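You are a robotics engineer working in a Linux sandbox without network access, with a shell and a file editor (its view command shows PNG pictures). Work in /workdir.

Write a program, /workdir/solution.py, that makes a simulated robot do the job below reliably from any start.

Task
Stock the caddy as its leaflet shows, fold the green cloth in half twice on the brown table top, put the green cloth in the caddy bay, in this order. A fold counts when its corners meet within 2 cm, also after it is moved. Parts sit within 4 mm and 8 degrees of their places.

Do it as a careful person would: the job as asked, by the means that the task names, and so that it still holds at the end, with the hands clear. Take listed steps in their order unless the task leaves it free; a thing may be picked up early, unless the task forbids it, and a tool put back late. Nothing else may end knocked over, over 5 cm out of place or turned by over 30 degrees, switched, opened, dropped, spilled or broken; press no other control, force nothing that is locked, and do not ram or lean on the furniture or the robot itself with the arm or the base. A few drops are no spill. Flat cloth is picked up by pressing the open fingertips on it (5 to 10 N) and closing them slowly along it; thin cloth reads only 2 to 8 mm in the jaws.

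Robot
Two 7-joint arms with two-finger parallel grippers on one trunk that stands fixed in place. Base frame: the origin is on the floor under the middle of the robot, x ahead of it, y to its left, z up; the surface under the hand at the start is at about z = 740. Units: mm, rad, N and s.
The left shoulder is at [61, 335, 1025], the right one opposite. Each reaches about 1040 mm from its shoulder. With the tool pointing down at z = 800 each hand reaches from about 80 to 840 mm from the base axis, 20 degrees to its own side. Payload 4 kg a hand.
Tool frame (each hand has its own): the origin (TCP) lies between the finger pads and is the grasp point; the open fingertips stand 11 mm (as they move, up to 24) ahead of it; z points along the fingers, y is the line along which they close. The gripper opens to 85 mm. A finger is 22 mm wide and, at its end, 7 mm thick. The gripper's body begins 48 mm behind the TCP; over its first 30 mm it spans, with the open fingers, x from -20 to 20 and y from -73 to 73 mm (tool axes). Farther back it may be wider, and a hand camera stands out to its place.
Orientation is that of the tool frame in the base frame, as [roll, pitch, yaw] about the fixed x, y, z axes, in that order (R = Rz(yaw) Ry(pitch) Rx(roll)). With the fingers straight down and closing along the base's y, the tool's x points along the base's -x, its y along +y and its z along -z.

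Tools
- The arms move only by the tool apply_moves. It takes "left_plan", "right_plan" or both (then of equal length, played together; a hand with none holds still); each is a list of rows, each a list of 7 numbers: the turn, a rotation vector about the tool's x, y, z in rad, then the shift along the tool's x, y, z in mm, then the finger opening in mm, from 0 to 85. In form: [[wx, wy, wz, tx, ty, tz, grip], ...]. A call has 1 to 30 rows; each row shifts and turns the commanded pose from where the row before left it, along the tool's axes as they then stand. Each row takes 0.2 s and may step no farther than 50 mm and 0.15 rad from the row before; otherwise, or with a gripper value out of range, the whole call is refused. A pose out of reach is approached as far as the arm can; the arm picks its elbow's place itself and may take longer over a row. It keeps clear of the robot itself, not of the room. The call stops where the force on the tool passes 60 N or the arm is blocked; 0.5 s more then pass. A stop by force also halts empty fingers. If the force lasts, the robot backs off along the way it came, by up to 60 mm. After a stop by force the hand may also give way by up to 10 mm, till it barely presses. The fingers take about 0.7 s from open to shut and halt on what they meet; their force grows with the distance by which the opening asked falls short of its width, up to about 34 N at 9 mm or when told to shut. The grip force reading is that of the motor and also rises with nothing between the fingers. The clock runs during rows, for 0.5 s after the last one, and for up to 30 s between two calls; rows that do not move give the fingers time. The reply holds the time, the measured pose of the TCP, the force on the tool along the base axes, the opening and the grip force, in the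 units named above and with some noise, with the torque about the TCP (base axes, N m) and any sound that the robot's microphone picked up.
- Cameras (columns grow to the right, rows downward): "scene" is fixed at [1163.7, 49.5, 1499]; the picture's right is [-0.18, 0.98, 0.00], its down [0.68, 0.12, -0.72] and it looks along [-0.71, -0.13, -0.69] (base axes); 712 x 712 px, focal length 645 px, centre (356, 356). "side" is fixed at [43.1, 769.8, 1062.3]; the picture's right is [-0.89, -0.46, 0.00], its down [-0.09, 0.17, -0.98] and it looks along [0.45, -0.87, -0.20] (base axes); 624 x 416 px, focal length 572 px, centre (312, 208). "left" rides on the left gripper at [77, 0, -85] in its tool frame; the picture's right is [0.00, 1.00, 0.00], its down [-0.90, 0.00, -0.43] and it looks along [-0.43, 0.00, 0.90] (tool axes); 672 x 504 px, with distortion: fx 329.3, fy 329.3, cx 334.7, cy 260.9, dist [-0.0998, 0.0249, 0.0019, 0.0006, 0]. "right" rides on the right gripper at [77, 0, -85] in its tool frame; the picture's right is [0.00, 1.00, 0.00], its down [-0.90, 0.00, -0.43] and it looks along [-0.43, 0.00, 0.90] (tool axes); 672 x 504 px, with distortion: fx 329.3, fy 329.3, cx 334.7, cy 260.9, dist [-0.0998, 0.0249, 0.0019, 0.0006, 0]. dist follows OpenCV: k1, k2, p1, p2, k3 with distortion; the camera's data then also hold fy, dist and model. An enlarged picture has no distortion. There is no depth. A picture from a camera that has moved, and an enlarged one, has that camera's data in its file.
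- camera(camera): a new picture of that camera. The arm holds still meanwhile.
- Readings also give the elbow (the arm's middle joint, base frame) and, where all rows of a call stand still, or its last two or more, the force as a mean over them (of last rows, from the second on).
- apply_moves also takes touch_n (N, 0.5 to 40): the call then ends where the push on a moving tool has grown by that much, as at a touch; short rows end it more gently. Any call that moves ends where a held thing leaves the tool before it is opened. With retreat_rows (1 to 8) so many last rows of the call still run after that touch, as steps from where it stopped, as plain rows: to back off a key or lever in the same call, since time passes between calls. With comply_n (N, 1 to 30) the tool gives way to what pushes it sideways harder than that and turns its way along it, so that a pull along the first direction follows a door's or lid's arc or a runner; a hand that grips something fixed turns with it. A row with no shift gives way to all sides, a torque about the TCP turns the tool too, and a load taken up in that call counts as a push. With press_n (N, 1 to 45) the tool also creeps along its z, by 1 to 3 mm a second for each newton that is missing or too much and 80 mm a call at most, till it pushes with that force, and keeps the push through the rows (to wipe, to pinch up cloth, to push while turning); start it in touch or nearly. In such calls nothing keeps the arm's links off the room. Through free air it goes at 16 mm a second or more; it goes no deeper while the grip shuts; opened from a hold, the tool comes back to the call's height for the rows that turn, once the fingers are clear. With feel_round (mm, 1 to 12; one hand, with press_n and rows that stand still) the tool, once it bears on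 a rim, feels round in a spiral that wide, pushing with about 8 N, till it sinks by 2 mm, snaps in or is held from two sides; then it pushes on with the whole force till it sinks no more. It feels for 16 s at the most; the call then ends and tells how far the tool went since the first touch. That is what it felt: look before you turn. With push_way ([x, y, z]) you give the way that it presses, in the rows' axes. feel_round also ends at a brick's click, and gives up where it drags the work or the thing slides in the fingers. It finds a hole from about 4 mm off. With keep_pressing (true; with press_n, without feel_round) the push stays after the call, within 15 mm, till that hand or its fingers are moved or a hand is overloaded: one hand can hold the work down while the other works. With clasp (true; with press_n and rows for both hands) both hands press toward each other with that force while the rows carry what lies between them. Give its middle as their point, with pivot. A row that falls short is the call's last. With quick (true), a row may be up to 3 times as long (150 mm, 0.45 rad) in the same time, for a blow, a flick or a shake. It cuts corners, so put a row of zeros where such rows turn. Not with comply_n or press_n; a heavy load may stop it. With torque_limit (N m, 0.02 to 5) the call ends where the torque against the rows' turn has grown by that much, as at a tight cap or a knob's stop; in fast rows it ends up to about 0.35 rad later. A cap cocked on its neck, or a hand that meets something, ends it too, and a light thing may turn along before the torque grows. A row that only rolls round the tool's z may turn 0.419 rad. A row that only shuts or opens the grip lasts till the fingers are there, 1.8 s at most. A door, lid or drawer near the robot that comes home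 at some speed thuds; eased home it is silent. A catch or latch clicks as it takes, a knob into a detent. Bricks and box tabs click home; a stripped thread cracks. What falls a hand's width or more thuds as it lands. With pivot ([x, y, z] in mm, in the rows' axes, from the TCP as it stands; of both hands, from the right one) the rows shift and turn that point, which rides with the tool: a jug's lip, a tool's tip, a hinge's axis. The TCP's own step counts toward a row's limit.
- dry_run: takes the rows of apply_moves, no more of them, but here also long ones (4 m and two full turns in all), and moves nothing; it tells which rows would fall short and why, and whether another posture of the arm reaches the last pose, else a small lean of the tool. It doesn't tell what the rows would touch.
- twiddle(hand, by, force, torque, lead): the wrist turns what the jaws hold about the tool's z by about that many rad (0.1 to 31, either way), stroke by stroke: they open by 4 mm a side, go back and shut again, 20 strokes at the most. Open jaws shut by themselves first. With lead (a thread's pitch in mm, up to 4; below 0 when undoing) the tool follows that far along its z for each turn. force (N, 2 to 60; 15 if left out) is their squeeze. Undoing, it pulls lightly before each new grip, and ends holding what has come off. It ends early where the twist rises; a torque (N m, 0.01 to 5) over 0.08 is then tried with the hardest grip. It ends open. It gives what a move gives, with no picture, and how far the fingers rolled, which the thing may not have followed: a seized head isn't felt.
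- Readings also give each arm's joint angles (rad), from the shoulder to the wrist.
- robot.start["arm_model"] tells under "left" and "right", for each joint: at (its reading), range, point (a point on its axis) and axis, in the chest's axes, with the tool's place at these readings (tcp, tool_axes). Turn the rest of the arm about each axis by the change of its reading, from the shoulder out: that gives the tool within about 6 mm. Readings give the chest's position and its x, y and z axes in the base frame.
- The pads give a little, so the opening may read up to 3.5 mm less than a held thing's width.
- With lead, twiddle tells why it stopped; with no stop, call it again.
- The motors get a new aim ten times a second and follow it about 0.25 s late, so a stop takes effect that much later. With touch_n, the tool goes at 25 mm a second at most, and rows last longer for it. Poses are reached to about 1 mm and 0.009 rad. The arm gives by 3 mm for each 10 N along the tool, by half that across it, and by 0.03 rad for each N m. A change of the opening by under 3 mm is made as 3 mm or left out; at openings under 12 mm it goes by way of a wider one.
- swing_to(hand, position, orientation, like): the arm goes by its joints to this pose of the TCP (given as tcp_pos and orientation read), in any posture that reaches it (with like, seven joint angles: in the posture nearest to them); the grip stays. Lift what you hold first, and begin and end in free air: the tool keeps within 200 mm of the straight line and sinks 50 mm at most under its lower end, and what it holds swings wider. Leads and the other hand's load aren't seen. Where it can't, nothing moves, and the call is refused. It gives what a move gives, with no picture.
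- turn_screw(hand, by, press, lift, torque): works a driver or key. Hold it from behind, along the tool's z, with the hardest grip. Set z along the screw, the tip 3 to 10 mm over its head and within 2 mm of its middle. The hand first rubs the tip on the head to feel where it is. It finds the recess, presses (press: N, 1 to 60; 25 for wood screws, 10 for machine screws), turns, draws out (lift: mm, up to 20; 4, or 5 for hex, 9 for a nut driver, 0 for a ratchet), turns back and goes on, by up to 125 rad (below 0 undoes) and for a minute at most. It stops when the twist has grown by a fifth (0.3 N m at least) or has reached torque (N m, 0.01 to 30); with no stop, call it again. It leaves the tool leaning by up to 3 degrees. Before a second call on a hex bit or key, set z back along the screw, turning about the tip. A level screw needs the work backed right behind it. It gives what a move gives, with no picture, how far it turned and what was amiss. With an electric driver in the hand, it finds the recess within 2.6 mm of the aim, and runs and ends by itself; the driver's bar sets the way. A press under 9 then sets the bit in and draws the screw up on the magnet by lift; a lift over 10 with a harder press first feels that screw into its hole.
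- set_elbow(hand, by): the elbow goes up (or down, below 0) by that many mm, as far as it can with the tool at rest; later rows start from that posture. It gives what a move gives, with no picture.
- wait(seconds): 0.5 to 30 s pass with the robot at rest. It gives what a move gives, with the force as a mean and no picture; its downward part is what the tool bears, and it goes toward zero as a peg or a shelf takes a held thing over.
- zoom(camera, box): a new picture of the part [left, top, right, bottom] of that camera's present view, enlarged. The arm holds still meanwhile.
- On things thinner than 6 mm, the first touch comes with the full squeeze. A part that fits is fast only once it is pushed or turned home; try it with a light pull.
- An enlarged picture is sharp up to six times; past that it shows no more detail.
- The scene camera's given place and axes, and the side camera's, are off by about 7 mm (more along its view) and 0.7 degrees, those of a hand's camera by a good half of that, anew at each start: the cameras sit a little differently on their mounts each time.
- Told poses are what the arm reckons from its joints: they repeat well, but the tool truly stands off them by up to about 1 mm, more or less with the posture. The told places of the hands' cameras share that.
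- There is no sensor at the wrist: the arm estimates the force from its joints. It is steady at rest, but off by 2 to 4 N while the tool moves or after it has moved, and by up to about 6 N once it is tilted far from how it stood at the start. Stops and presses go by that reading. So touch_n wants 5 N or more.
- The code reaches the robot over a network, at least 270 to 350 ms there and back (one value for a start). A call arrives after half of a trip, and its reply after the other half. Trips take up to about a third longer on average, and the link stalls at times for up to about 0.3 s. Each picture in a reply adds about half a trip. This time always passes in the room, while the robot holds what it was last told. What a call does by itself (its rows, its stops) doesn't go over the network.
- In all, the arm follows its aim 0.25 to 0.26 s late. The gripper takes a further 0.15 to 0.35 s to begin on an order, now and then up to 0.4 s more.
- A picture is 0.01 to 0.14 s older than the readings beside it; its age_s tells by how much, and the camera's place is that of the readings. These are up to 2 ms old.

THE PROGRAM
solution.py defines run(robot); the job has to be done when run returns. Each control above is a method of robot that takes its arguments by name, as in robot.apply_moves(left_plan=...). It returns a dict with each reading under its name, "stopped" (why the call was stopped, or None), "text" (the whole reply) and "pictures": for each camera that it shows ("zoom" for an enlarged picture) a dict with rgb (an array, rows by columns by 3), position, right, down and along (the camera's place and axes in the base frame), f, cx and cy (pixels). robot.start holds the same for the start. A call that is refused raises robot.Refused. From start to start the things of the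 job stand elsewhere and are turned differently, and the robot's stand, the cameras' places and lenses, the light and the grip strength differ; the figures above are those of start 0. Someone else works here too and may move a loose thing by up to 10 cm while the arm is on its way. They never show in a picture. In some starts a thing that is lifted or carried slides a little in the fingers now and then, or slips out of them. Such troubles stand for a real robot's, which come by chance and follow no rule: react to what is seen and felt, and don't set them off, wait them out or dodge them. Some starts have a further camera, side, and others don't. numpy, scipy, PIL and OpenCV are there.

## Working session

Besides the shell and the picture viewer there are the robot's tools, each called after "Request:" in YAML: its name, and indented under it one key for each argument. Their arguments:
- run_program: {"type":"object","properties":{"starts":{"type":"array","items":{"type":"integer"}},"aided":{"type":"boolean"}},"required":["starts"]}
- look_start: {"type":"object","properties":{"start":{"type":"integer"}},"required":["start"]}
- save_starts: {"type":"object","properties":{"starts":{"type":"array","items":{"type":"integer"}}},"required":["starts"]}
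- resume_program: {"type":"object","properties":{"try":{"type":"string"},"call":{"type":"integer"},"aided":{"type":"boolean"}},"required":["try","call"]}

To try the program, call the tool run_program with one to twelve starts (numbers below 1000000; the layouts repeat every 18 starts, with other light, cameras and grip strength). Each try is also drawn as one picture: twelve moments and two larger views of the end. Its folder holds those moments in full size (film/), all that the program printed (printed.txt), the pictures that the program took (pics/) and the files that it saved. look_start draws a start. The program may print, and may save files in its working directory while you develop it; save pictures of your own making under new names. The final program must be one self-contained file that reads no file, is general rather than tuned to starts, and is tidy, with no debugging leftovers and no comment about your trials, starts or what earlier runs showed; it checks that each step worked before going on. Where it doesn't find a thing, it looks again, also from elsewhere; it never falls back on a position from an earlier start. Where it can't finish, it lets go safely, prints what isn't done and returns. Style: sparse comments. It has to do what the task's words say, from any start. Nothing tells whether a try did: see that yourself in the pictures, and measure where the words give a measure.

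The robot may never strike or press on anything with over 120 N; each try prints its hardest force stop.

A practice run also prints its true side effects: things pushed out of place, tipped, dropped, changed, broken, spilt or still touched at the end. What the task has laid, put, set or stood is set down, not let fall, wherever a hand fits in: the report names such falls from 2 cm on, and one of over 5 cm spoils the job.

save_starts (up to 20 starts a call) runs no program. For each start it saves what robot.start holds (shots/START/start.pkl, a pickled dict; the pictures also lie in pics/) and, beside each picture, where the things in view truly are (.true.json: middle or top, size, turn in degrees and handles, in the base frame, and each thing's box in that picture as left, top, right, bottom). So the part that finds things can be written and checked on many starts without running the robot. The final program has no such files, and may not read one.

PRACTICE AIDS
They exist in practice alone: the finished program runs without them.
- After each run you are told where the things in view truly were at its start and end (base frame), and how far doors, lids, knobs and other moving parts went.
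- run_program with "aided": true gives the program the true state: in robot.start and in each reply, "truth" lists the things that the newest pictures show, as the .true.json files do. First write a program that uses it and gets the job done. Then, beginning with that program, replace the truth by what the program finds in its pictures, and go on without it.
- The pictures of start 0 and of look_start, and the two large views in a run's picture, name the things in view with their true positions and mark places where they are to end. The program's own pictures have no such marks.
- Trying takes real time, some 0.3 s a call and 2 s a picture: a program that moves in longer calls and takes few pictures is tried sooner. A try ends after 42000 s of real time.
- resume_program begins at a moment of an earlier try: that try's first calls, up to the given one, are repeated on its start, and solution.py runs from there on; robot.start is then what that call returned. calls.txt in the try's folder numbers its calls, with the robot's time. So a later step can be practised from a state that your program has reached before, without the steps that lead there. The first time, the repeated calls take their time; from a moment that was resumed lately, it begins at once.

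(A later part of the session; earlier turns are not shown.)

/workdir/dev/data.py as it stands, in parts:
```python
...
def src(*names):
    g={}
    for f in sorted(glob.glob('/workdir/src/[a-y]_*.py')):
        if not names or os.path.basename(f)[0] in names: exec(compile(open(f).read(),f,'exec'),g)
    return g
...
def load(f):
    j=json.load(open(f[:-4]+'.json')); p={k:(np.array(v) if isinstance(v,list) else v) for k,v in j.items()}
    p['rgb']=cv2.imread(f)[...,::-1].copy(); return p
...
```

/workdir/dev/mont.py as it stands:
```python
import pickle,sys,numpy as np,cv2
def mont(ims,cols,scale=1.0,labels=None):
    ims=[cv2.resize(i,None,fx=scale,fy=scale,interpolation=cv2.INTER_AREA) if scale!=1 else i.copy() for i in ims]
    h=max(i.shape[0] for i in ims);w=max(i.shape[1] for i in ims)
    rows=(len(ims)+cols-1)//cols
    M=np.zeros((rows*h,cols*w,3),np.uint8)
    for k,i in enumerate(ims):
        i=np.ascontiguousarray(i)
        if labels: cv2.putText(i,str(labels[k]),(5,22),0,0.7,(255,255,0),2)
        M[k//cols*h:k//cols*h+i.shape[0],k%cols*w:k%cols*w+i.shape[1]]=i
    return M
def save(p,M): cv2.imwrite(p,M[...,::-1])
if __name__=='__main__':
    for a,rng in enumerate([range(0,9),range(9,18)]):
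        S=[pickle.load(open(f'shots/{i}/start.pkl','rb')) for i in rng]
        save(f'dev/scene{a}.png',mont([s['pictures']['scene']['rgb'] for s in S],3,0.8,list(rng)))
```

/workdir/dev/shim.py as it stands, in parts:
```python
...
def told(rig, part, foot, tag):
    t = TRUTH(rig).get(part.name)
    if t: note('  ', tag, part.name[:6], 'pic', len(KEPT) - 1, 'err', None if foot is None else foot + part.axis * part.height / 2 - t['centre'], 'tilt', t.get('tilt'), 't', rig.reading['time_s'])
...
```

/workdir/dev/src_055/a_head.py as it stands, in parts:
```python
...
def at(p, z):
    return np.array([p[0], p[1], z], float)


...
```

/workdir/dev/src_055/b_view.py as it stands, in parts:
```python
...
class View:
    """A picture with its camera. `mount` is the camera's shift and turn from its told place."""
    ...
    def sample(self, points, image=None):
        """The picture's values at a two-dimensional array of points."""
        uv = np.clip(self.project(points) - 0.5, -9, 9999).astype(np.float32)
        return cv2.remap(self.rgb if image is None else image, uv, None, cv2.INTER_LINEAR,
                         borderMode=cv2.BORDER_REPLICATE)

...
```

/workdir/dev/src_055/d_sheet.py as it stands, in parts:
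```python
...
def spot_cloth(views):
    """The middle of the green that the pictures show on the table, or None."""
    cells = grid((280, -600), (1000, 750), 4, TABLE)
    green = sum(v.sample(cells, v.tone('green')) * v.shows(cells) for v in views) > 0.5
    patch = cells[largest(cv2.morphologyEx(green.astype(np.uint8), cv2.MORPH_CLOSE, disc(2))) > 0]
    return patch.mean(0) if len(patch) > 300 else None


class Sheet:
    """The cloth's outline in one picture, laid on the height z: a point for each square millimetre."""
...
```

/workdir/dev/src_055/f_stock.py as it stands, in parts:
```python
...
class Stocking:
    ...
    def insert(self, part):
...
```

View /workdir/dev/a.png

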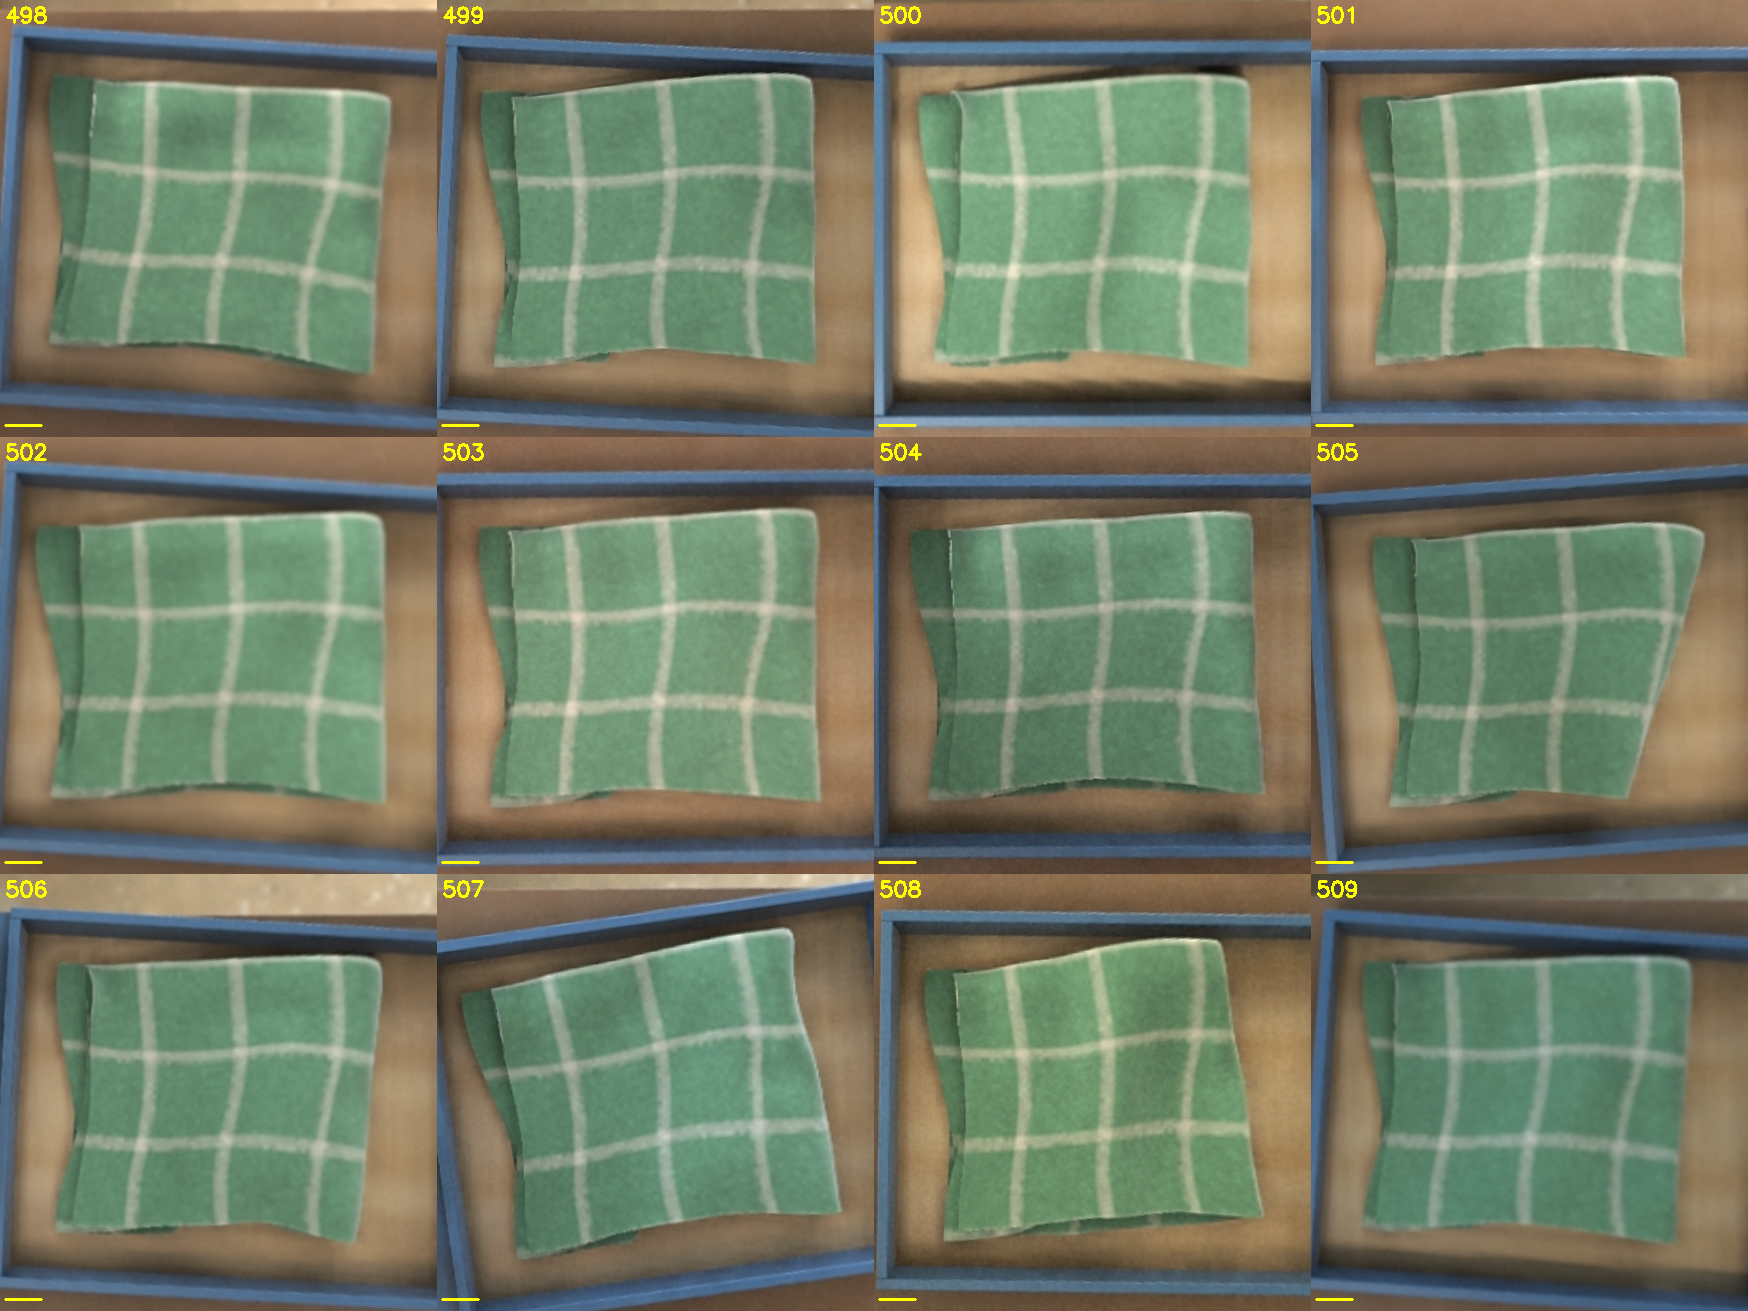

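```bash
cd /workdir; cat dev/x22.py; cat dev/t95.py; cat dev/t96.py; cat dev/chk.py; cat dev/build.sh; cat dev/final.sh; cat dev/lib0.py; cat dev/data.py; ls src; grep -n "#dev" src/*.py
```

```text
import glob
s=''.join(open(f).read() for f in sorted(glob.glob('src/[a-y]_*.py')))+open('dev/shim.py').read()
def rep(a,b):
    global s
    assert s.count(a)==1,a; s=s.replace(a,b)
rep("        right.go(dict(grip=16, by=2 * Z), rest=2)\n","        gaps(rig, 'leftoff')\n        right.go(dict(grip=16, by=2 * Z), rest=2)\n        gaps(rig, 'opened')\n")
compile(s,'s','exec'); open('solution.py','w').write(s)
import sys,glob,re,ast,numpy as np
np.set_printoptions(precision=1,suppress=True,linewidth=220)
R=[]
for r in sorted(sum((glob.glob(f'runs/{a}_*') for a in sys.argv[1:]),[])):
    L=open(r+'/log.txt').read().splitlines()
    P=[l for l in L if l.startswith('PLAN')]
    if not P or not any(l.startswith('bay') for l in L): continue
    v=ast.literal_eval('['+P[-1][5:].replace('] [','], [')+']'); across=np.array(v[0]); inward=np.array([across[1],-across[0]])
    G=ast.literal_eval('['+[l for l in L if l.startswith('GOAL')][-1][5:].replace('] [','], [')+']')
    tr=lambda t,k=0:np.array(ast.literal_eval(re.match(r'(\w+) (\[\[.*\]\]) \[',[l for l in L if l.startswith(t+' ')][k])[2]),float)
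    f=lambda p:np.array([p[:2]@inward,p[:2]@across])
    d=lambda T:T[:2].mean(0)-T[2:].mean(0)
    B=tr('bay'); b=d(B)
    row=[*f(tr('clamped')[:2].mean(0)[:2]-v[1]),*f(tr('arc3')[2:].mean(0)[:2]-G[3]),*f(tr('fold2')[2:].mean(0)-tr('arc3')[2:].mean(0)),*f(d(tr('down'))),*f(d(tr('leftoff'))),*f(d(tr('opened'))),*f(d(tr('fold2'))),-b[1],b[0],
      max(np.linalg.norm(p-q) for p in tr('fold2') for q in tr('fold2')),max(np.linalg.norm(p-q) for p in B for q in B)]
    R.append(row); print(r[5:8],r[-3:],'%2d'%(int(r[-3:])%18),' '.join('%5.1f'%x for x in row))
print('            corner err | near err  | base moved| down      | leftoff   | opened    | fold2     | bay       | gap table, bay')
R=np.array(R); print('          ',' '.join('%5.1f'%x for x in R.mean(0))); print('          ',' '.join('%5.1f'%x for x in R.std(0)))
import sys,glob,re,ast,numpy as np
np.set_printoptions(precision=1,suppress=True,linewidth=220)
S=[]
for r in sorted(sum((glob.glob(f'runs/{a}_*') for a in sys.argv[1:]),[])):
    L=open(r+'/log.txt').read().splitlines()
    P=[l for l in L if l.startswith('PLAN')]
    if not P or not any(l.startswith('bay') for l in L): continue
    v=ast.literal_eval('['+P[-1][5:].replace('] [','], [')+']'); a=np.array([*v[0],0]); i=np.array([a[1],-a[0],0])
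    tr=lambda t,k=0:np.array(ast.literal_eval(re.match(r'(\w+) (\[\[.*\]\]) \[',[l for l in L if l.startswith(t+' ')][k])[2]),float)
    S.append((tr('fold2'),i,a,tr('bay')))
def gap(T,d):
    T=T.copy(); T[:2]+=d; return max(np.linalg.norm(p-q) for p in T for q in T)
for di in (0,2,3,4,5,6,8):
    row=[]
    for da in (-2,0,1,2,4):
        t=np.array([gap(T,di*i+da*a) for T,i,a,B in S]); b=np.array([gap(B,np.array([da,-di,0])) for T,i,a,B in S])
        row.append('t %4.1f/%4.1f b %4.1f/%4.1f'%(t.mean(),t.max(),b.mean(),b.max()))
    print(di,' | '.join(row))
import numpy as np,sys,itertools
for line in open(sys.argv[1]):
    v=list(map(float,line.split())); n=int(v[0]); cx,cy,turn=v[1:4]; P=np.array(v[4:13]).reshape(3,3); C=np.array(v[13:25]).reshape(4,3)
    a=np.radians(turn+90); R=np.array([[np.cos(a),-np.sin(a)],[np.sin(a),np.cos(a)]])
    own=(P[:,:2]-[cx,cy])@R; off=np.linalg.norm(own-[[-127.6,60.1],[-127.3,-6],[-127.6,-62]],axis=1)
    print(n,'seat',off.round(1),'z',P[:,2]-[767,800,779],'corners',round(max(np.linalg.norm(p-q) for p,q in itertools.combinations(C,2)),1))
#!/bin/bash
# build.sh exp.py : dev build
cd /workdir; cat src/[a-y]_*.py dev/shim.py "$@" > solution.py; python3 -m pyflakes solution.py 2>/dev/null | head; python3 -c "compile(open('solution.py').read(),'s','exec')"
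#!/bin/bash
cd /workdir; OUT=${1:-solution.py}
cat src/[a-y]_*.py | grep -v '#dev$' | sed 's/except Mishap as mishap:/except Mishap:/' | python3 -c "
import re,sys
s=re.sub(r'\n{4,}','\n\n\n',sys.stdin.read()); s=re.sub(r'\n+(# -{20,})',r'\n\n\n\1',s); compile(s,'s','exec'); sys.stdout.write(s.rstrip()+'\n')" > $OUT; wc -l $OUT
import numpy as np, pickle, cv2, time
from scipy.spatial.transform import Rotation as Rot
np.set_printoptions(precision=1,suppress=True,linewidth=200)
import builtins
LOG=open('log.txt','w')
def print(*a): builtins.print(*a,file=LOG,flush=True)
R0=np.diag([-1.,1,-1])
def ori(yaw,tilt=(0,0)):
    return Rot.from_rotvec([tilt[0],tilt[1],0]).as_matrix()@Rot.from_rotvec([0,0,yaw]).as_matrix()@R0
def split(R,near):
    z=R[:,2]; ax=np.cross([0,0,-1.],z); s=np.linalg.norm(ax)
    t=ax/s*np.arctan2(s,-z[2]) if s>1e-9 else np.zeros(3)
    M=Rot.from_rotvec(-t).as_matrix()@R@R0
    y=np.arctan2(M[1,0],M[0,0]); y+=2*np.pi*round((near-y)/2/np.pi)
    return y,t[:2]
class Bot:
    def __init__(s,robot):
        s.robot=robot; s.r=robot.start; s.yaw={'left':0,'right':0}; s.grip={h:85. for h in s.yaw}; s.n=0
        s.take(robot.start)
        for h in s.yaw:
            w=s.r[h+'_grip_width']; s.grip[h]=0 if w<9 else min(85,w)
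    def take(s,r):
        if 'left_tcp_pos' in r:
            s.r=r
            for h in s.yaw: s.yaw[h]=split(s.R(h),s.yaw[h])[0]
        if 'truth' in r: s.truth={t['name']:t for t in r['truth']}
        return r
    def p(s,h): return np.array(s.r[h+'_tcp_pos'])
    def R(s,h): return Rot.from_euler('xyz',s.r[h+'_orientation']).as_matrix()
    def state(s,h):
        y,t=split(s.R(h),s.yaw[h]); return np.r_[s.p(h),y,t,s.grip[h]]
    def go(s,step=40,turn=0.13,hold=0,**kw):
        paths={h:kw.pop(h) for h in ('left','right') if h in kw}
        S={}
        for h,w in paths.items():
            if isinstance(w,dict): w=[w]
            cur=s.state(h); L=[cur]
            for d in w:
                c=L[-1].copy()
                if 'p' in d: c[:3]=d['p']
                if 'd' in d: c[:3]+=d['d']
                if 'z' in d: c[2]=d['z']
                if 'yaw' in d: c[3]=d['yaw']
                if 'tilt' in d: c[4:6]=d['tilt']
                if 'g' in d: c[6]=d['g']
                L.append(c)
            S[h]=L
        m=len(next(iter(S.values())))
        D={h:[S[h][0]] for h in S}
        for i in range(1,m):
            n=max(max(1,int(np.ceil(np.linalg.norm(L[i][:3]-L[i-1][:3])/step)),int(np.ceil((abs(L[i][3]-L[i-1][3])+np.linalg.norm(L[i][4:6]-L[i-1][4:6]))/turn))) for L in S.values())
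            for h,L in S.items():
                for k in range(1,n+1):
                    c=L[i-1]+(L[i]-L[i-1])*k/n; c[6]=L[i][6]; D[h].append(c)
        rows={}
        for h,L in D.items():
            L+= [L[-1]]*hold
            rows[h]=[]
            for a,b in zip(L,L[1:]):
                Ra,Rb=ori(a[3],a[4:6]),ori(b[3],b[4:6])
                rows[h].append([*map(float,Rot.from_matrix(Ra.T@Rb).as_rotvec()),*map(float,Ra.T@(b[:3]-a[:3])),float(b[6])])
        N=len(next(iter(rows.values())))
        for i in range(0,N,30):
            if kw.get('dry'):
                r=s.robot.dry_run(**{h+'_plan':rows[h][i:i+30] for h in rows}); print('DRY',r['text']); return r
            r=s.robot.apply_moves(**{h+'_plan':rows[h][i:i+30] for h in rows},**kw)
            for h in rows: s.yaw[h]=D[h][min(i+30,N)][3]; s.grip[h]=D[h][min(i+30,N)][6]
            s.take(r)
            if r['stopped']: print('STOP',r['stopped']); break
        for h in rows:
            e=s.p(h)-D[h][-1][:3]
            if np.linalg.norm(e)>9: print('  off',h,e, r['text'] if np.linalg.norm(e)>12 and not r['stopped'] else '')
        return r
    def raw(s,**kw):
        r=s.take(s.robot.apply_moves(**kw))
        for h in s.yaw:
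            if h+'_plan' in kw: s.grip[h]=kw[h+'_plan'][-1][6]
        if r['stopped']: print('STOP',r['stopped'])
        return r
    def show(s,tag='',hands=('left','right')):
        for h in hands: print(tag,h,'t',s.r['time_s'],s.p(h),'F',s.r[h+'_contact_force'],'w',s.r[h+'_grip_width'],s.r[h+'_finger_force'])
    def cam(s,c):
        r=s.take(s.robot.camera(camera=c)); return r['pictures'][c]
    def zoomat(s,c,P,half):
        pic=s.robot.start['pictures'].get(c) or s.cam(c); d=np.array(P)-pic['position']; z=d@pic['along']
        u=pic['cx']+pic['f']*(d@pic['right'])/z; v=pic['cy']+pic['f']*(d@pic['down'])/z; k=half*pic['f']/z
        H,W=pic['rgb'].shape[:2]
        s.take(s.robot.zoom(camera=c,box=[int(max(0,u-k)),int(max(0,v-k)),int(min(W,u+k)),int(min(H,v+k))]))
    def corners(s):
        return np.array(s.truth['green cloth']['own_corners'])

def fk(m,q):
    R=np.eye(3);t=np.zeros(3);P=[];A=[]
    for p,a,q0,qi in zip(np.array(m['point']),np.array(m['axis']),m['at'],q):
        a=a/np.linalg.norm(a)
        P.append(R@p+t);A.append(R@a)
        Ri=cv2.Rodrigues(a*(qi-q0))[0]
        t=R@(p-Ri@p)+t;R=R@Ri
    return R@m['tcp']+t,R@np.array(m['tool_axes']).T,np.array(P),np.array(A)
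def posture(b,h,p,R):
    m=b.robot.start['arm_model'][h]; p=np.array(p)-b.r['chest position']
    s=-np.sign(m['axis'][0][2]); w=p-R[:,2]*310-m['point'][0]; al=np.arctan2(w[1],w[0])
    q=np.array([-s*al,0.7,0,1.4,0,1.0,0])
    for it in range(60):
        t,Rt,P,A=fk(m,q)
        e=np.r_[(p-t)/300,Rot.from_matrix(R@Rt.T).as_rotvec()]
        J=np.r_[np.cross(A,t-P).T/300,A.T]; J[:,2]=0
        d=J.T@np.linalg.solve(J@J.T+1e-3*np.eye(6),e); q+=d*min(1,0.4/max(1e-9,np.abs(d).max()))
        if np.abs(e).max()<1e-3: break
    q[6]=(q[6]+np.pi)%(2*np.pi)-np.pi
    return q,np.abs(e).max()
def swing(b,h,p,yaw,tilt=(0,0)):
    R=ori(yaw,tilt); q,e=posture(b,h,p,R)
    b.yaw[h]=yaw
    r=b.take(b.robot.swing_to(hand=h,position=[float(x) for x in p],orientation=[float(x) for x in Rot.from_matrix(R).as_euler('xyz')],like=[float(x) for x in q]))
    print('swing',h,r['time_s'],q.round(2).tolist(),r[h+'_joint angles'],r['stopped'])
def qs(b):
    for h in ('left','right'): print('    q',h,b.r[h+'_joint angles'],b.r[h+'_elbow'])

def ahead(g): return float(np.interp(g,[0,15,30,40,50,55,71,85],[24,23.9,23.3,22.1,20.6,19.8,15.8,11]))
def project(pic,P):
    d=np.asarray(P,float)-pic['position']; z=d@pic['along']; x=d@pic['right']/z; y=d@pic['down']/z
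    if 'dist' in pic:
        k1,k2,p1,p2,k3=pic['dist']; r=np.minimum(x*x+y*y,4); f=1+r*(k1+r*k2)
        x,y=x*f+2*p1*x*y+p2*(r+2*x*x),y*f+p1*(r+2*y*y)+2*p2*x*y
    return np.stack([pic['cx']+pic['f']*x,pic['cy']+pic['f']*y],-1)
def plan_view(pic,c,half,z):
    g=np.arange(-half,half+1.); X,Y=np.meshgrid(c[0]+g,c[1]+g)
    uv=project(pic,np.stack([X,Y,X*0+z],-1)).astype(np.float32)
    return cv2.remap(pic['rgb'],uv[...,0]-.5,uv[...,1]-.5,cv2.INTER_LINEAR)
def green_pts(pic,c,half=200,z=745):
    im=plan_view(pic,c,half,z).astype(int)
    m=((im[...,1]-im[...,0]>8)&(im[...,1]>=im[...,2]-5)).astype(np.uint8)
    m=cv2.morphologyEx(m,cv2.MORPH_CLOSE,np.ones((15,15))); m=cv2.morphologyEx(m,cv2.MORPH_OPEN,np.ones((5,5)))
    n,l,st,_=cv2.connectedComponentsWithStats(m); k=1+np.argmax(st[1:,4])
    yy,xx=np.nonzero(l==k); return np.c_[xx-half+c[0],yy-half+c[1]]
def roll(b,h,yaw):
    d=yaw-b.yaw[h]; n=int(abs(d)/0.4)+1; b.yaw[h]=yaw
    b.raw(**{h+'_plan':[[0,0,-d/n,0,0,0,b.grip[h]]]*n})
import json,glob,pickle,numpy as np,cv2,sys,os
np.set_printoptions(precision=2,suppress=True,linewidth=200)
sys.path.insert(0,'/workdir/dev')
from mont import mont,save
def src(*names):
    g={}
    for f in sorted(glob.glob('/workdir/src/[a-y]_*.py')):
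        if not names or os.path.basename(f)[0] in names: exec(compile(open(f).read(),f,'exec'),g)
    return g
def truth(i):
    T={}
    for f in sorted(glob.glob(f'/workdir/shots/{i}/pics/*.true.json')):
        for t in json.load(open(f))['things']: T[t['name']]=t
    return T
def start(i): return pickle.load(open(f'/workdir/shots/{i}/start.pkl','rb'))
def load(f):
    j=json.load(open(f[:-4]+'.json')); p={k:(np.array(v) if isinstance(v,list) else v) for k,v in j.items()}
    p['rgb']=cv2.imread(f)[...,::-1].copy(); return p
def kept(run):
    K=pickle.load(open(f'/workdir/runs/{run}/kept.pkl','rb'))
    F=[f for f in sorted(glob.glob(f'/workdir/runs/{run}/pics/*.png')) if '/000_' not in f and (f.endswith('left.png') or f.endswith('right.png'))]
    for k,f in zip(K,F): k['pic']['rgb']=cv2.imread(f)[...,::-1].copy(); k['file']=f
    return K[:len(F)]
a_head.py
b_view.py
c_caddy.py
d_parts.py
d_sheet.py
e_arm.py
f_stock.py
g_fold.py
h_main.py
src/d_parts.py:186:    if best: note('    flat', part.name[:6], best[1], round(colour(best), 2), round(merit(best), 2))  #dev
src/d_parts.py:196:        note('    lean', part.name[:6], round(score, 2), round(rival, 2), leaning and leaning[1])  #dev
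src/d_sheet.py:57:        note('  unmoved', (inner & close).sum(), green[inner & close].mean(), green[outer & close].mean())  #dev
src/d_sheet.py:126:    note('  edge', round(best[0] ** (1 / 3), 1), best[1], best[2] * 57)  #dev
src/e_arm.py:110:        keep(self, picture)  #dev
src/e_arm.py:169:        if self.reading['stopped']: note('STOP', self.reading['stopped'])  #dev
src/e_arm.py:203:                    note('SHORT', goal, self.reading['text'])  #dev
src/f_stock.py:73:        note('  caddy', caddy and caddy.point(-127, 0, 0) - self.caddy.point(-127, 0, 0))  #dev
src/f_stock.py:96:            told(self.rig, part, pose and pose[0], f'spot {pose and pose[1]}')  #dev
src/f_stock.py:177:        note('  grasp merit', options and round(max(o[0] for o in options)), {round(k, 2): round(v) for k, v in at_seat.items()})  #dev
src/f_stock.py:194:        note('nudge', arm.position - goal, arm.read('contact_force'), way)  #dev
src/f_stock.py:217:        told(self.rig, part, foot, f'measure {agree:.2f} {evidence(view, part, foot, axis):.2f}')  #dev
src/f_stock.py:240:        note('grip', part.name, arm.width, arm.read('finger_force'), 'tilt', round(tilt, 2), 'yaw', round(yaw, 2))  #dev
src/f_stock.py:275:        note('  in hand', (now[0] - foot) @ self.arm.axes, 57 * (now[1] - axis), round(now[2], 2), self.arm.width)  #dev
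src/f_stock.py:277:        told(self.rig, part, part.foot, 'held')  #dev
src/f_stock.py:310:        note('  route', *(poses[:, 2] - TABLE - np.linalg.norm(self.held[0])).astype(int))  #dev
src/f_stock.py:335:        note('  down', touched, arm.position - goal, arm.read('contact_force'))  #dev
src/f_stock.py:340:            note('  felt', arm.position - goal)  #dev
src/f_stock.py:365:        told(self.rig, part, foot, f'sits {agree:.2f} {foot - seat}')  #dev
src/f_stock.py:407:                note('MISHAP', mishap)  #dev
src/f_stock.py:408:                self.arm.look(); self.rig.fixed_views()  #dev
src/g_fold.py:59:        if corners is not None and AIDED(self.rig): note('cloth', (corners - true_corners(self.rig))[:, :2].ravel(), arm.mount * [1, 1, 1, 57, 57, 57])  #dev
src/g_fold.py:71:            note('seen', layers, sheet.area, self.own(corners)[:, :2].ravel())  #dev
src/g_fold.py:82:                note('MISHAP', mishap); self.rig.fixed_views()  #dev
src/g_fold.py:97:        for a in arms: note('pinch', a.name, a.position, 'F', a.read('contact_force'), 'w', a.width, a.read('finger_force'))  #dev
src/g_fold.py:110:        note('  slide', end - start, 'z', arm.position[2], arm.read('contact_force'))  #dev
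src/g_fold.py:112:        note('  slid', arm.position - end, arm.read('contact_force'))  #dev
src/g_fold.py:124:        gaps(self.rig, 'drawn')  #dev
src/g_fold.py:142:        note('plan', out, crease)  #dev
src/g_fold.py:167:        gaps(rig, 'fold1')  #dev
src/g_fold.py:182:            note('  overhang', round(overhang, 1), round(askew, 2))  #dev
src/g_fold.py:188:            gaps(self.rig, 'pushed')  #dev
src/g_fold.py:210:        arm.look()  #dev
src/g_fold.py:215:        note('  jaws', arm.width, arm.read('finger_force'), arm.read('contact_force'), arm.position + 24 * arm.axes[:, 2] - tip, AIDED(self.rig) and self.own(true_corners(self.rig))[:, :2].ravel(), self.own(tip))  #dev
src/g_fold.py:216:        gaps(self.rig, 'clamped'); arm.look()  #dev
src/g_fold.py:239:        note('PLAN', across[:2].tolist(), corner[:2].tolist(), held[:2].tolist(), tip[:2].tolist(), start[:2].tolist(), corners[:, :2].round(1).tolist())  #dev
src/g_fold.py:250:            note('GOAL', (held + shifts[0])[:2].tolist(), (tip + shifts[1])[:2].tolist(), far[:2].tolist(), near[:2].tolist())  #dev
src/g_fold.py:268:        gaps(rig, 'arc3'); note('  seen', seen - side, dist(*seen) - dist(*side))  #dev
src/g_fold.py:272:        gaps(rig, 'down')  #dev
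src/g_fold.py:277:        gaps(rig, 'fold2'); right.look()  #dev
src/g_fold.py:299:        rig = self.rig  #dev
src/g_fold.py:302:        flap(rig, 'clamp')  #dev
src/g_fold.py:317:        gaps(rig, 'hung'); flap(rig, 'hung')  #dev
src/g_fold.py:322:        gaps(rig, 'over'); flap(rig, 'over'); peek(rig, self.stocking.caddy.bay + 100 * Z, 190)  #dev
src/g_fold.py:327:        gaps(rig, 'laid'); flap(rig, 'laid'); note('  force', arm.read('contact_force')); peek(rig, self.stocking.caddy.bay + 100 * Z, 190)  #dev
src/g_fold.py:330:        gaps(rig, 'bay')  #dev
src/g_fold.py:339:        note('inbay', sheet.area, round(inside, 3), own.min(0), own.max(0))  #dev
src/h_main.py:12:        note('STEP', list(steps)[number], 't', rig.reading['time_s'], 'wall', round(time.time() - T0))  #dev
src/h_main.py:16:            import traceback; note('ERR', repr(failure), traceback.format_exc()); rig.fixed_views()  #dev
```

```bash
cd /workdir; cat dev/shim.py; grep -v "^  \|^    " runs/053_start474/log.txt | tail -32 | cut -c1-250; python3 dev/t95.py 052 053; cat dev/t84.py; ls runs/053_start474/pics | tail -30; ls runs/055_start498/pics | tail -14
```

```text
# ---- dev shim
import builtins, time, pickle
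np.set_printoptions(precision=1, suppress=True, linewidth=200)
LOG = open('log.txt', 'w'); T0 = time.time(); KEPT = []; _TR = {}
def note(*a): builtins.print(*a, file=LOG, flush=True)
def TRUTH(rig):
    for t in rig.reading.get('truth') or []: _TR[t['name']] = t
    return _TR
def keep(arm, picture):
    KEPT.append(dict(hand=arm.name, pic={k: v for k, v in picture.items() if k != 'rgb'}, mount=arm.mount.copy(), width=arm.width,
                     pos=arm.position, axes=arm.axes, time=arm.rig.reading['time_s'], truth={k: v for k, v in TRUTH(arm.rig).items() if 'mailer' not in k}))
    pickle.dump(KEPT, open('kept.pkl', 'wb'))
def told(rig, part, foot, tag):
    t = TRUTH(rig).get(part.name)
    if t: note('  ', tag, part.name[:6], 'pic', len(KEPT) - 1, 'err', None if foot is None else foot + part.axis * part.height / 2 - t['centre'], 'tilt', t.get('tilt'), 't', rig.reading['time_s'])
LAY={0: [440, 133, 1047], 1: [513, 178, 1006], 2: [452, 84, 1089], 3: [518, 167, 1016], 4: [451, 91, 1085], 5: [507, 197, 997], 6: [376, 18, 991], 7: [498, 218, 982], 8: [450, 91, 1073], 9: [456, 56, 983], 10: [453, 77, 1071], 11: [376, -6, 1084], 12: [534, 100, 1018], 13: [375, 29, 1032], 14: [512, 181, 1012], 15: [432, 159, 1090], 16: [453, 82, 1039], 17: [376, 10, 1022]}
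def layout(robot):
    p=np.array(robot.start['left_tcp_pos']); return min(LAY,key=lambda k:np.linalg.norm(p-LAY[k]))
def true_corners(rig): return np.array(TRUTH(rig)['green cloth']['own_corners'])
def gaps(rig, tag):
    if 'green cloth' not in TRUTH(rig): return note(tag, 't', rig.reading['time_s'])
    C = true_corners(rig); t = TRUTH(rig)['green cloth']
    note(tag, C.astype(int).tolist(), np.array([np.linalg.norm(C[i]-C[j]) for i, j in [(0,1),(3,2),(0,3),(1,2),(0,2),(1,3)]]).round().astype(int), t['top_z'], t['lies_open'], 't', rig.reading['time_s'], 'wall', round(time.time()-T0))
def peek(rig, P, half=170, cam='scene'):
    pic = rig.robot.start['pictures'].get(cam)
    if pic is None: return
    v = View(pic); u = v.project(P); k = half * v.focal[0] / v.local(P)[2]; H, W = pic['rgb'].shape[:2]
    box = [int(max(0, u[0]-k)), int(max(0, u[1]-k)), int(min(W, u[0]+k)), int(min(H, u[1]+k))]
    if box[2] - box[0] > 20 and box[3] - box[1] > 20: rig.robot.zoom(camera=cam, box=box)
CAD = {0:(570,-308),1:(617,-214),2:(559,-338),3:(586,-272),4:(513,-364),5:(610,-221),6:(521,-358),7:(538,-224),8:(556,-333),9:(604,-321),10:(553,-318),11:(550,-361),12:(587,-319),13:(600,-366),14:(668,-265),15:(571,-253),16:(568,-298),17:(545,-367)}
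def layout(rig): return min(CAD, key=lambda k: dist(CAD[k], TRUTH(rig)['blue caddy']['centre']))
def AIDED(rig): return 'green cloth' in TRUTH(rig)
def nadir(arm, p, yaw, tag):
    if not np.isfinite(p).all(): return
    arm.fly(arm.pulled_in(at(p, TABLE + 135) + 77 * heading(yaw)), yaw); arm.look(); note(tag, len(KEPT) - 1, p.round(1).tolist())
def flap(rig, tag):
    if AIDED(rig):
        arm = rig.right; note('FLAP', tag, ((true_corners(rig) - arm.position) @ arm.axes - 24 * Z).round().astype(int).tolist())
pinch left [521.  251.  765.5] F [-1.2 -0.4  7.3] w 2.4 7.1
pinch right [524.2 -50.8 765.8] F [0.7 0.2 7.1] w 2.9 5.1
fold1 [[299, -186, 736], [304, -177, 732], [362, 181, 741], [359, 175, 742]] [ 11   7 366 363 372 356] 755.0 0.53 t 174.6 wall 701
seen 2 55210 [-26.8  57.6 121.4  46.2 179.8 409.4  28.2 418.5]
STEP fold it again t 183.6 wall 723
seen 2 55266 [-27.2  57.9 121.2  46.1 179.9 409.6  28.4 418.7]
clamped [[301, -185, 755], [306, -177, 752], [362, 181, 741], [359, 175, 742]] [ 10   7 365 363 371 356] 755.0 0.53 t 202.7 wall 797
PLAN [0.15939583483345904, 0.9872147526438939] [304.35456884437065, -179.72683230665308] [437.93980679931275, -149.52181311406855] [323.2264351961653, -157.5177464178298] [432.9985359194755, -180.12547044602925] [[303.1, -181.5], [451.5, -193.3], [51
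pinch left [ 436.5 -153.4  765.7] F [-2.9 -2.8  9.9] w 9.9 39.1
GOAL [480.66101938941813, 131.13123571865054] [370.30825141975936, 150.1426093618391] [510.1817506958726, 170.21626193018898] [358.71646932163486, 179.29626193018896]
arc3 [[344, 42, 899], [354, 28, 904], [371, 182, 741], [367, 176, 742]] [ 18   7 208 225 213 220] 904.0 0.3 t 216.4 wall 1009
 [  7.3  -0.4   0. ]] -2.6018940558806776
GOAL [482.9754855550366, 119.67553125806143] [374.8531346054437, 148.80838129885467] [513.4117506958735, 156.2589026173086] [366.0064693216349, 178.90890261730866]
down [[364, 176, 773], [371, 171, 773], [371, 182, 741], [367, 177, 742]] [ 9  6 31 34 33 32] 775.0 0.27 t 220.1 wall 1057
leftoff [[356, 175, 760], [369, 172, 773], [371, 182, 741], [366, 177, 742]] [19  7 21 34 25 32] 775.0 0.27 t 224.3 wall 1110
opened [[360, 181, 757], [367, 178, 758], [371, 182, 741], [367, 177, 742]] [ 8  6 17 18 19 16] 776.0 0.27 t 225.8 wall 1127
fold2 [[359, 183, 742], [365, 179, 746], [371, 182, 741], [367, 177, 742]] [ 8  6 10  8 12  5] 776.0 0.27 t 227.4 wall 1140
seen 4 28678 [-24.3 244.3 136.6 222.5 184.9 395.7  26.2 421.2]
STEP lay it in the bay t 243.6 wall 1187
seen 4 28706 [-24.4 244.  136.8 222.1 184.8 395.7  25.7 421. ]
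pushed [[306, 186, 733], [308, 182, 743], [315, 186, 735], [312, 180, 736]] [11  7  9 11  9  8] 776.0 0.27 t 257.7 wall 1291
seen 4 28885 [-31.5 241.1 129.7 259.6 133.1 439.9 -23.2 424.7]
clamped [[306, 186, 757], [310, 181, 759], [313, 184, 744], [313, 178, 751]] [ 7  9 12 16 15  9] 776.0 0.26 t 279.1 wall 1386
FLAP clamp [[41, -1, -26], [36, 3, -23], [39, -10, -14], [33, -3, -17]]
hung [[445, 154, 991], [450, 149, 989], [444, 152, 981], [445, 146, 984]] [ 7  7 11 10 10  8] 991.0 0.1 t 285.4 wall 1469
FLAP hung [[41, -2, -24], [36, 2, -22], [39, -4, -14], [33, -3, -17]]
over [[599, -469, 992], [593, -472, 990], [598, -465, 982], [592, -467, 984]] [ 7  7 11 12 11  8] 992.0 0.1 t 293.6 wall 1571
FLAP over [[41, 0, -24], [35, 2, -21], [41, -5, -14], [34, -4, -16]]
laid [[641, -282, 778], [635, -299, 784], [634, -278, 763], [636, -288, 772]] [19 14 10 30 17 16] 784.0 0.24 t 300.9 wall 1659
FLAP laid [[40, -6, -24], [32, 11, -21], [34, -18, -14], [34, -5, -16]]
bay [[639, -267, 749], [632, -274, 752], [635, -270, 747], [632, -272, 749]] [10  4  9  7  5  4] 777.0 0.25 t 305.8 wall 1706
inbay 26029 1.0 [-82.2 -98.9   8. ] [107.6  75.8   8. ]
052 434  2   2.2   1.1   2.3   0.9  -0.1   0.5  -0.8 -12.3  -6.6 -11.4  -6.5  -3.2  -8.7  -2.6  -1.5   2.0  14.1  11.4
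052 435  3  -0.8  -1.7  -1.5   0.6  -0.1   0.5  -0.6  -5.7  -3.2  -5.1  -7.4  -4.2  -7.4   1.8  -0.0   3.0  11.0   9.9
052 436  4  -1.9   0.4  -1.2   2.6  -2.0  -0.3  -2.4  -7.4  -3.5  -7.1  -6.5  -7.1 -10.7  -6.2  -6.0  -3.0  15.9  13.1
052 438  6  -0.5  -2.1   1.1   1.3  -0.1   0.5  -4.4  -4.3  -6.9  -4.2 -11.5  -3.9 -11.0   2.3  -7.5  -2.0  14.6  12.4
052 441  9  -0.7  -0.3  -0.3   1.6   0.4   0.6  -3.0  -9.6  -3.6  -9.2  -6.3  -5.1  -7.3  -1.7  -1.5   2.0  11.2   8.7
052 446 14  -2.7   3.1   1.9   4.0  -0.9  -0.6  -6.8 -12.1 -10.5 -11.1 -14.4  -8.7 -16.1  -7.4  -8.0   1.5  21.7  15.3
052 447 15  -3.0   0.4   1.5   1.2  -0.1   1.0  -7.5  -7.7 -10.6  -6.6 -14.4  -5.2 -14.1  -0.6  -9.5   0.5  16.0  12.2
052 449 17   3.1  -0.4   0.5   1.8  -1.1   0.3   3.5 -16.1  -6.6 -10.9  -6.1  -2.7  -8.0  -1.0  -2.5   2.5  13.1  10.7
052 450  0   0.1   1.5   2.2   3.3  -0.6   0.4  -4.1 -11.8  -7.6 -11.9  -9.7  -8.7 -11.0  -6.9  -4.0  -5.5  16.8  12.8
052 451  1   1.3  -1.8  -1.1   1.2  -1.2   0.8   4.3  -7.4  -0.2  -4.6  -0.4  -0.6  -1.8   1.7   3.5   5.5   6.7  11.8
052 455  5   0.6   0.8   3.8   1.3  -0.1   0.5  -3.6 -12.2 -10.2  -9.2 -10.8  -2.2 -12.2   0.6   1.5  10.0  16.3  16.2
052 457  7   1.0  -0.7   0.7   0.5  -2.1   0.1   2.6 -16.8  -5.9  -9.7  -6.9  -1.3  -8.7   0.4  -1.0   5.0  13.2  12.4
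053 474  6  -0.6  -1.4   2.9   0.6  -0.1   0.5  -0.5  -6.2  -5.0  -6.9  -5.4  -0.9  -7.1   0.4  -0.5   2.0  12.1  10.3
053 475  7   0.5   0.1   2.9   1.5  -3.0   0.0   0.4  -6.0  -5.3  -7.9  -6.2  -2.5  -7.4  -1.2   0.5   4.5  12.1  10.4
053 476  8  -1.2   0.4  -0.1   1.7  -0.1   0.5  -0.5  -6.2  -2.6  -6.0  -6.0  -3.5  -6.5  -0.5  -1.0   6.0  11.0  12.7
053 477  9   1.6  -2.5   1.0  -0.9   0.0   0.0   3.9  -4.9  -1.4  -3.8  -1.5   2.8  -3.6   2.9   1.0   5.5   8.9  12.2
053 478 10   2.1   0.3   0.5   1.3  -0.6   0.4   2.1  -6.7  -1.0  -6.2  -5.4  -4.4  -5.7   0.6  -0.0   1.5   9.5  11.6
053 479 11  -0.8   1.4   0.9   3.1  -2.0  -0.3   1.4  -8.9  -1.2  -8.3  -4.7  -5.3  -6.3  -5.0   1.0  -1.0  12.7  12.3
053 480 12  -0.9  -1.0   1.7   2.1  -0.1   0.5  -2.4  -7.0  -2.9  -7.1  -8.0  -6.9  -7.5  -3.8   0.5  -0.5  13.6  11.4
053 481 13  -1.3   0.5  -0.7   2.2   0.0   0.0  -0.1  -8.1  -2.1  -8.5  -7.5  -6.8  -7.6  -3.3  -2.0   0.5  13.6  10.0
053 482 14  -1.8   0.3   1.7   2.6   0.5   0.1  -3.0  -7.0  -5.0  -7.3  -9.9  -4.5 -10.3  -2.0  -0.5   6.0  13.0  12.4
053 483 15  -0.9  -1.3   0.1   0.4  -1.0  -0.2   0.5  -3.0  -1.5  -3.3  -4.4   1.8  -5.8   4.6  -1.5   4.5  11.2  11.0
053 484 16  -1.9   2.4   2.1   3.5  -0.1   0.5  -3.7  -8.7  -5.7  -9.0 -10.3  -5.6 -11.7  -5.9  -2.5   2.0  18.0  11.6
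053 485 17  -0.7   0.5  -1.3   1.9  -0.1   0.5   0.4  -5.5  -1.6  -5.8  -4.5  -3.3  -7.1  -3.2  -1.5   4.0  12.4  12.4
            corner err | near err  | base moved| down      | leftoff   | opened    | fold2     | bay       | gap table, bay
            -0.3  -0.0   0.9   1.7  -0.6   0.3  -1.0  -8.4  -4.6  -7.5  -7.3  -3.8  -8.5  -1.5  -1.8   2.4  13.3  11.9
             1.5   1.4   1.4   1.1   0.9   0.4   3.1   3.5   3.0   2.4   3.4   2.8   3.1   3.2   3.1   3.3   3.1   1.6
import sys; sys.path.insert(0,'dev')
from data import *
g=src(); g['note']=lambda *a:None; globals().update(g)
ims=[];lab=[]
for n in sys.argv[1:]:
    r=glob.glob(f'runs/{n}')[0] if '_' in n else sorted(glob.glob(f'runs/*_start{n}'))[-1]
    strip=None
    for f in sorted(glob.glob(r+'/pics/*left.png'))[4:]:
        v=View(load(f),None,85); p=spot_cloth([v])
        if p is None or v.told[2]<1000: continue
        try: s=Sheet(v,p,744)
        except Exception: continue
        if 47000<s.area<66000: strip=s
        if 24000<s.area<36000: break
    C=strip.corners(0); across=unit(C[3]-C[0]); inward=np.cross(across,Z); m=(C[0]+C[3])/2
    a,b=np.meshgrid(np.arange(180,-25,-0.45),np.arange(215,-25,-0.45),indexing='ij')
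    P=at(m,746)+a[...,None]*inward+b[...,None]*across
    im=v.sample(P).astype(np.uint8).copy()
    cont=cv2.findContours(strip.mask,cv2.RETR_EXTERNAL,cv2.CHAIN_APPROX_NONE)[0][0][:,0]
    Q=strip.cells[cont[:,1],cont[:,0]]-m; qa,qb=Q@inward,Q@across
    for x,y in zip(qa,qb):
        cv2.circle(im,(int((215-abs(y))/0.45),int((180-x)/0.45)),0,(255,0,0) if y<0 else (0,0,255),-1)
    ims.append(im); lab.append(n)
save('dev/a.png',mont(ims,3,1,lab))
112_right.json
112_right.png
115_right.json
115_right.png
118_right.json
118_right.png
125_left.json
125_left.png
131_right.json
131_right.png
138_left.json
138_left.png
140_left.json
140_left.png
149_left.json
149_left.png
153_right.json
153_right.png
156_right.json
156_right.png
159_right.json
159_right.png
164_right.json
164_right.png
166_zoom.json
166_zoom.png
168_zoom.json
168_zoom.png
174_right.json
174_right.png
118_left.json
118_left.png
131_left.json
131_left.png
133_left.json
133_left.png
142_left.json
142_left.png
146_right.json
146_right.png
155_right.json
155_right.png
162_right.json
162_right.png
```

```bash
cd /workdir; cat > dev/t110.py <<'E'
import sys; sys.path.insert(0,'dev')
from data import *
g=src(); g['note']=lambda *a:None; globals().update(g)
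# the pile on the table right after fold 2 (which=0) or just before the stow (which=-1)
which=int(sys.argv[2]) if len(sys.argv)>2 else 0
ims=[];lab=[]
for r in sorted(glob.glob(f'runs/{sys.argv[1]}_*')):
    found=[]
    for f in sorted(glob.glob(r+'/pics/*left.png'))[4:]:
        v=View(load(f),None,85); p=spot_cloth([v])
        if p is None or v.told[2]<950: continue
        try: s=Sheet(v,p,744)
        except Exception: continue
        if 24000<s.area<36000: found.append((v,s))
    v,s=found[which]
    a,b=np.meshgrid(np.arange(120,-120,-0.55),np.arange(120,-120,-0.55),indexing='ij')
    im=v.sample(at(s.centre,746)+a[...,None]*X+b[...,None]*Y).astype(np.uint8).copy()
    cv2.line(im,(5,425),(41,425),(255,255,0),2)
    ims.append(im); lab.append(r[-3:])
save('dev/a.png',mont(ims,4,1,lab))
E
python3 dev/t110.py 055 0
```

```text
(no output)
```

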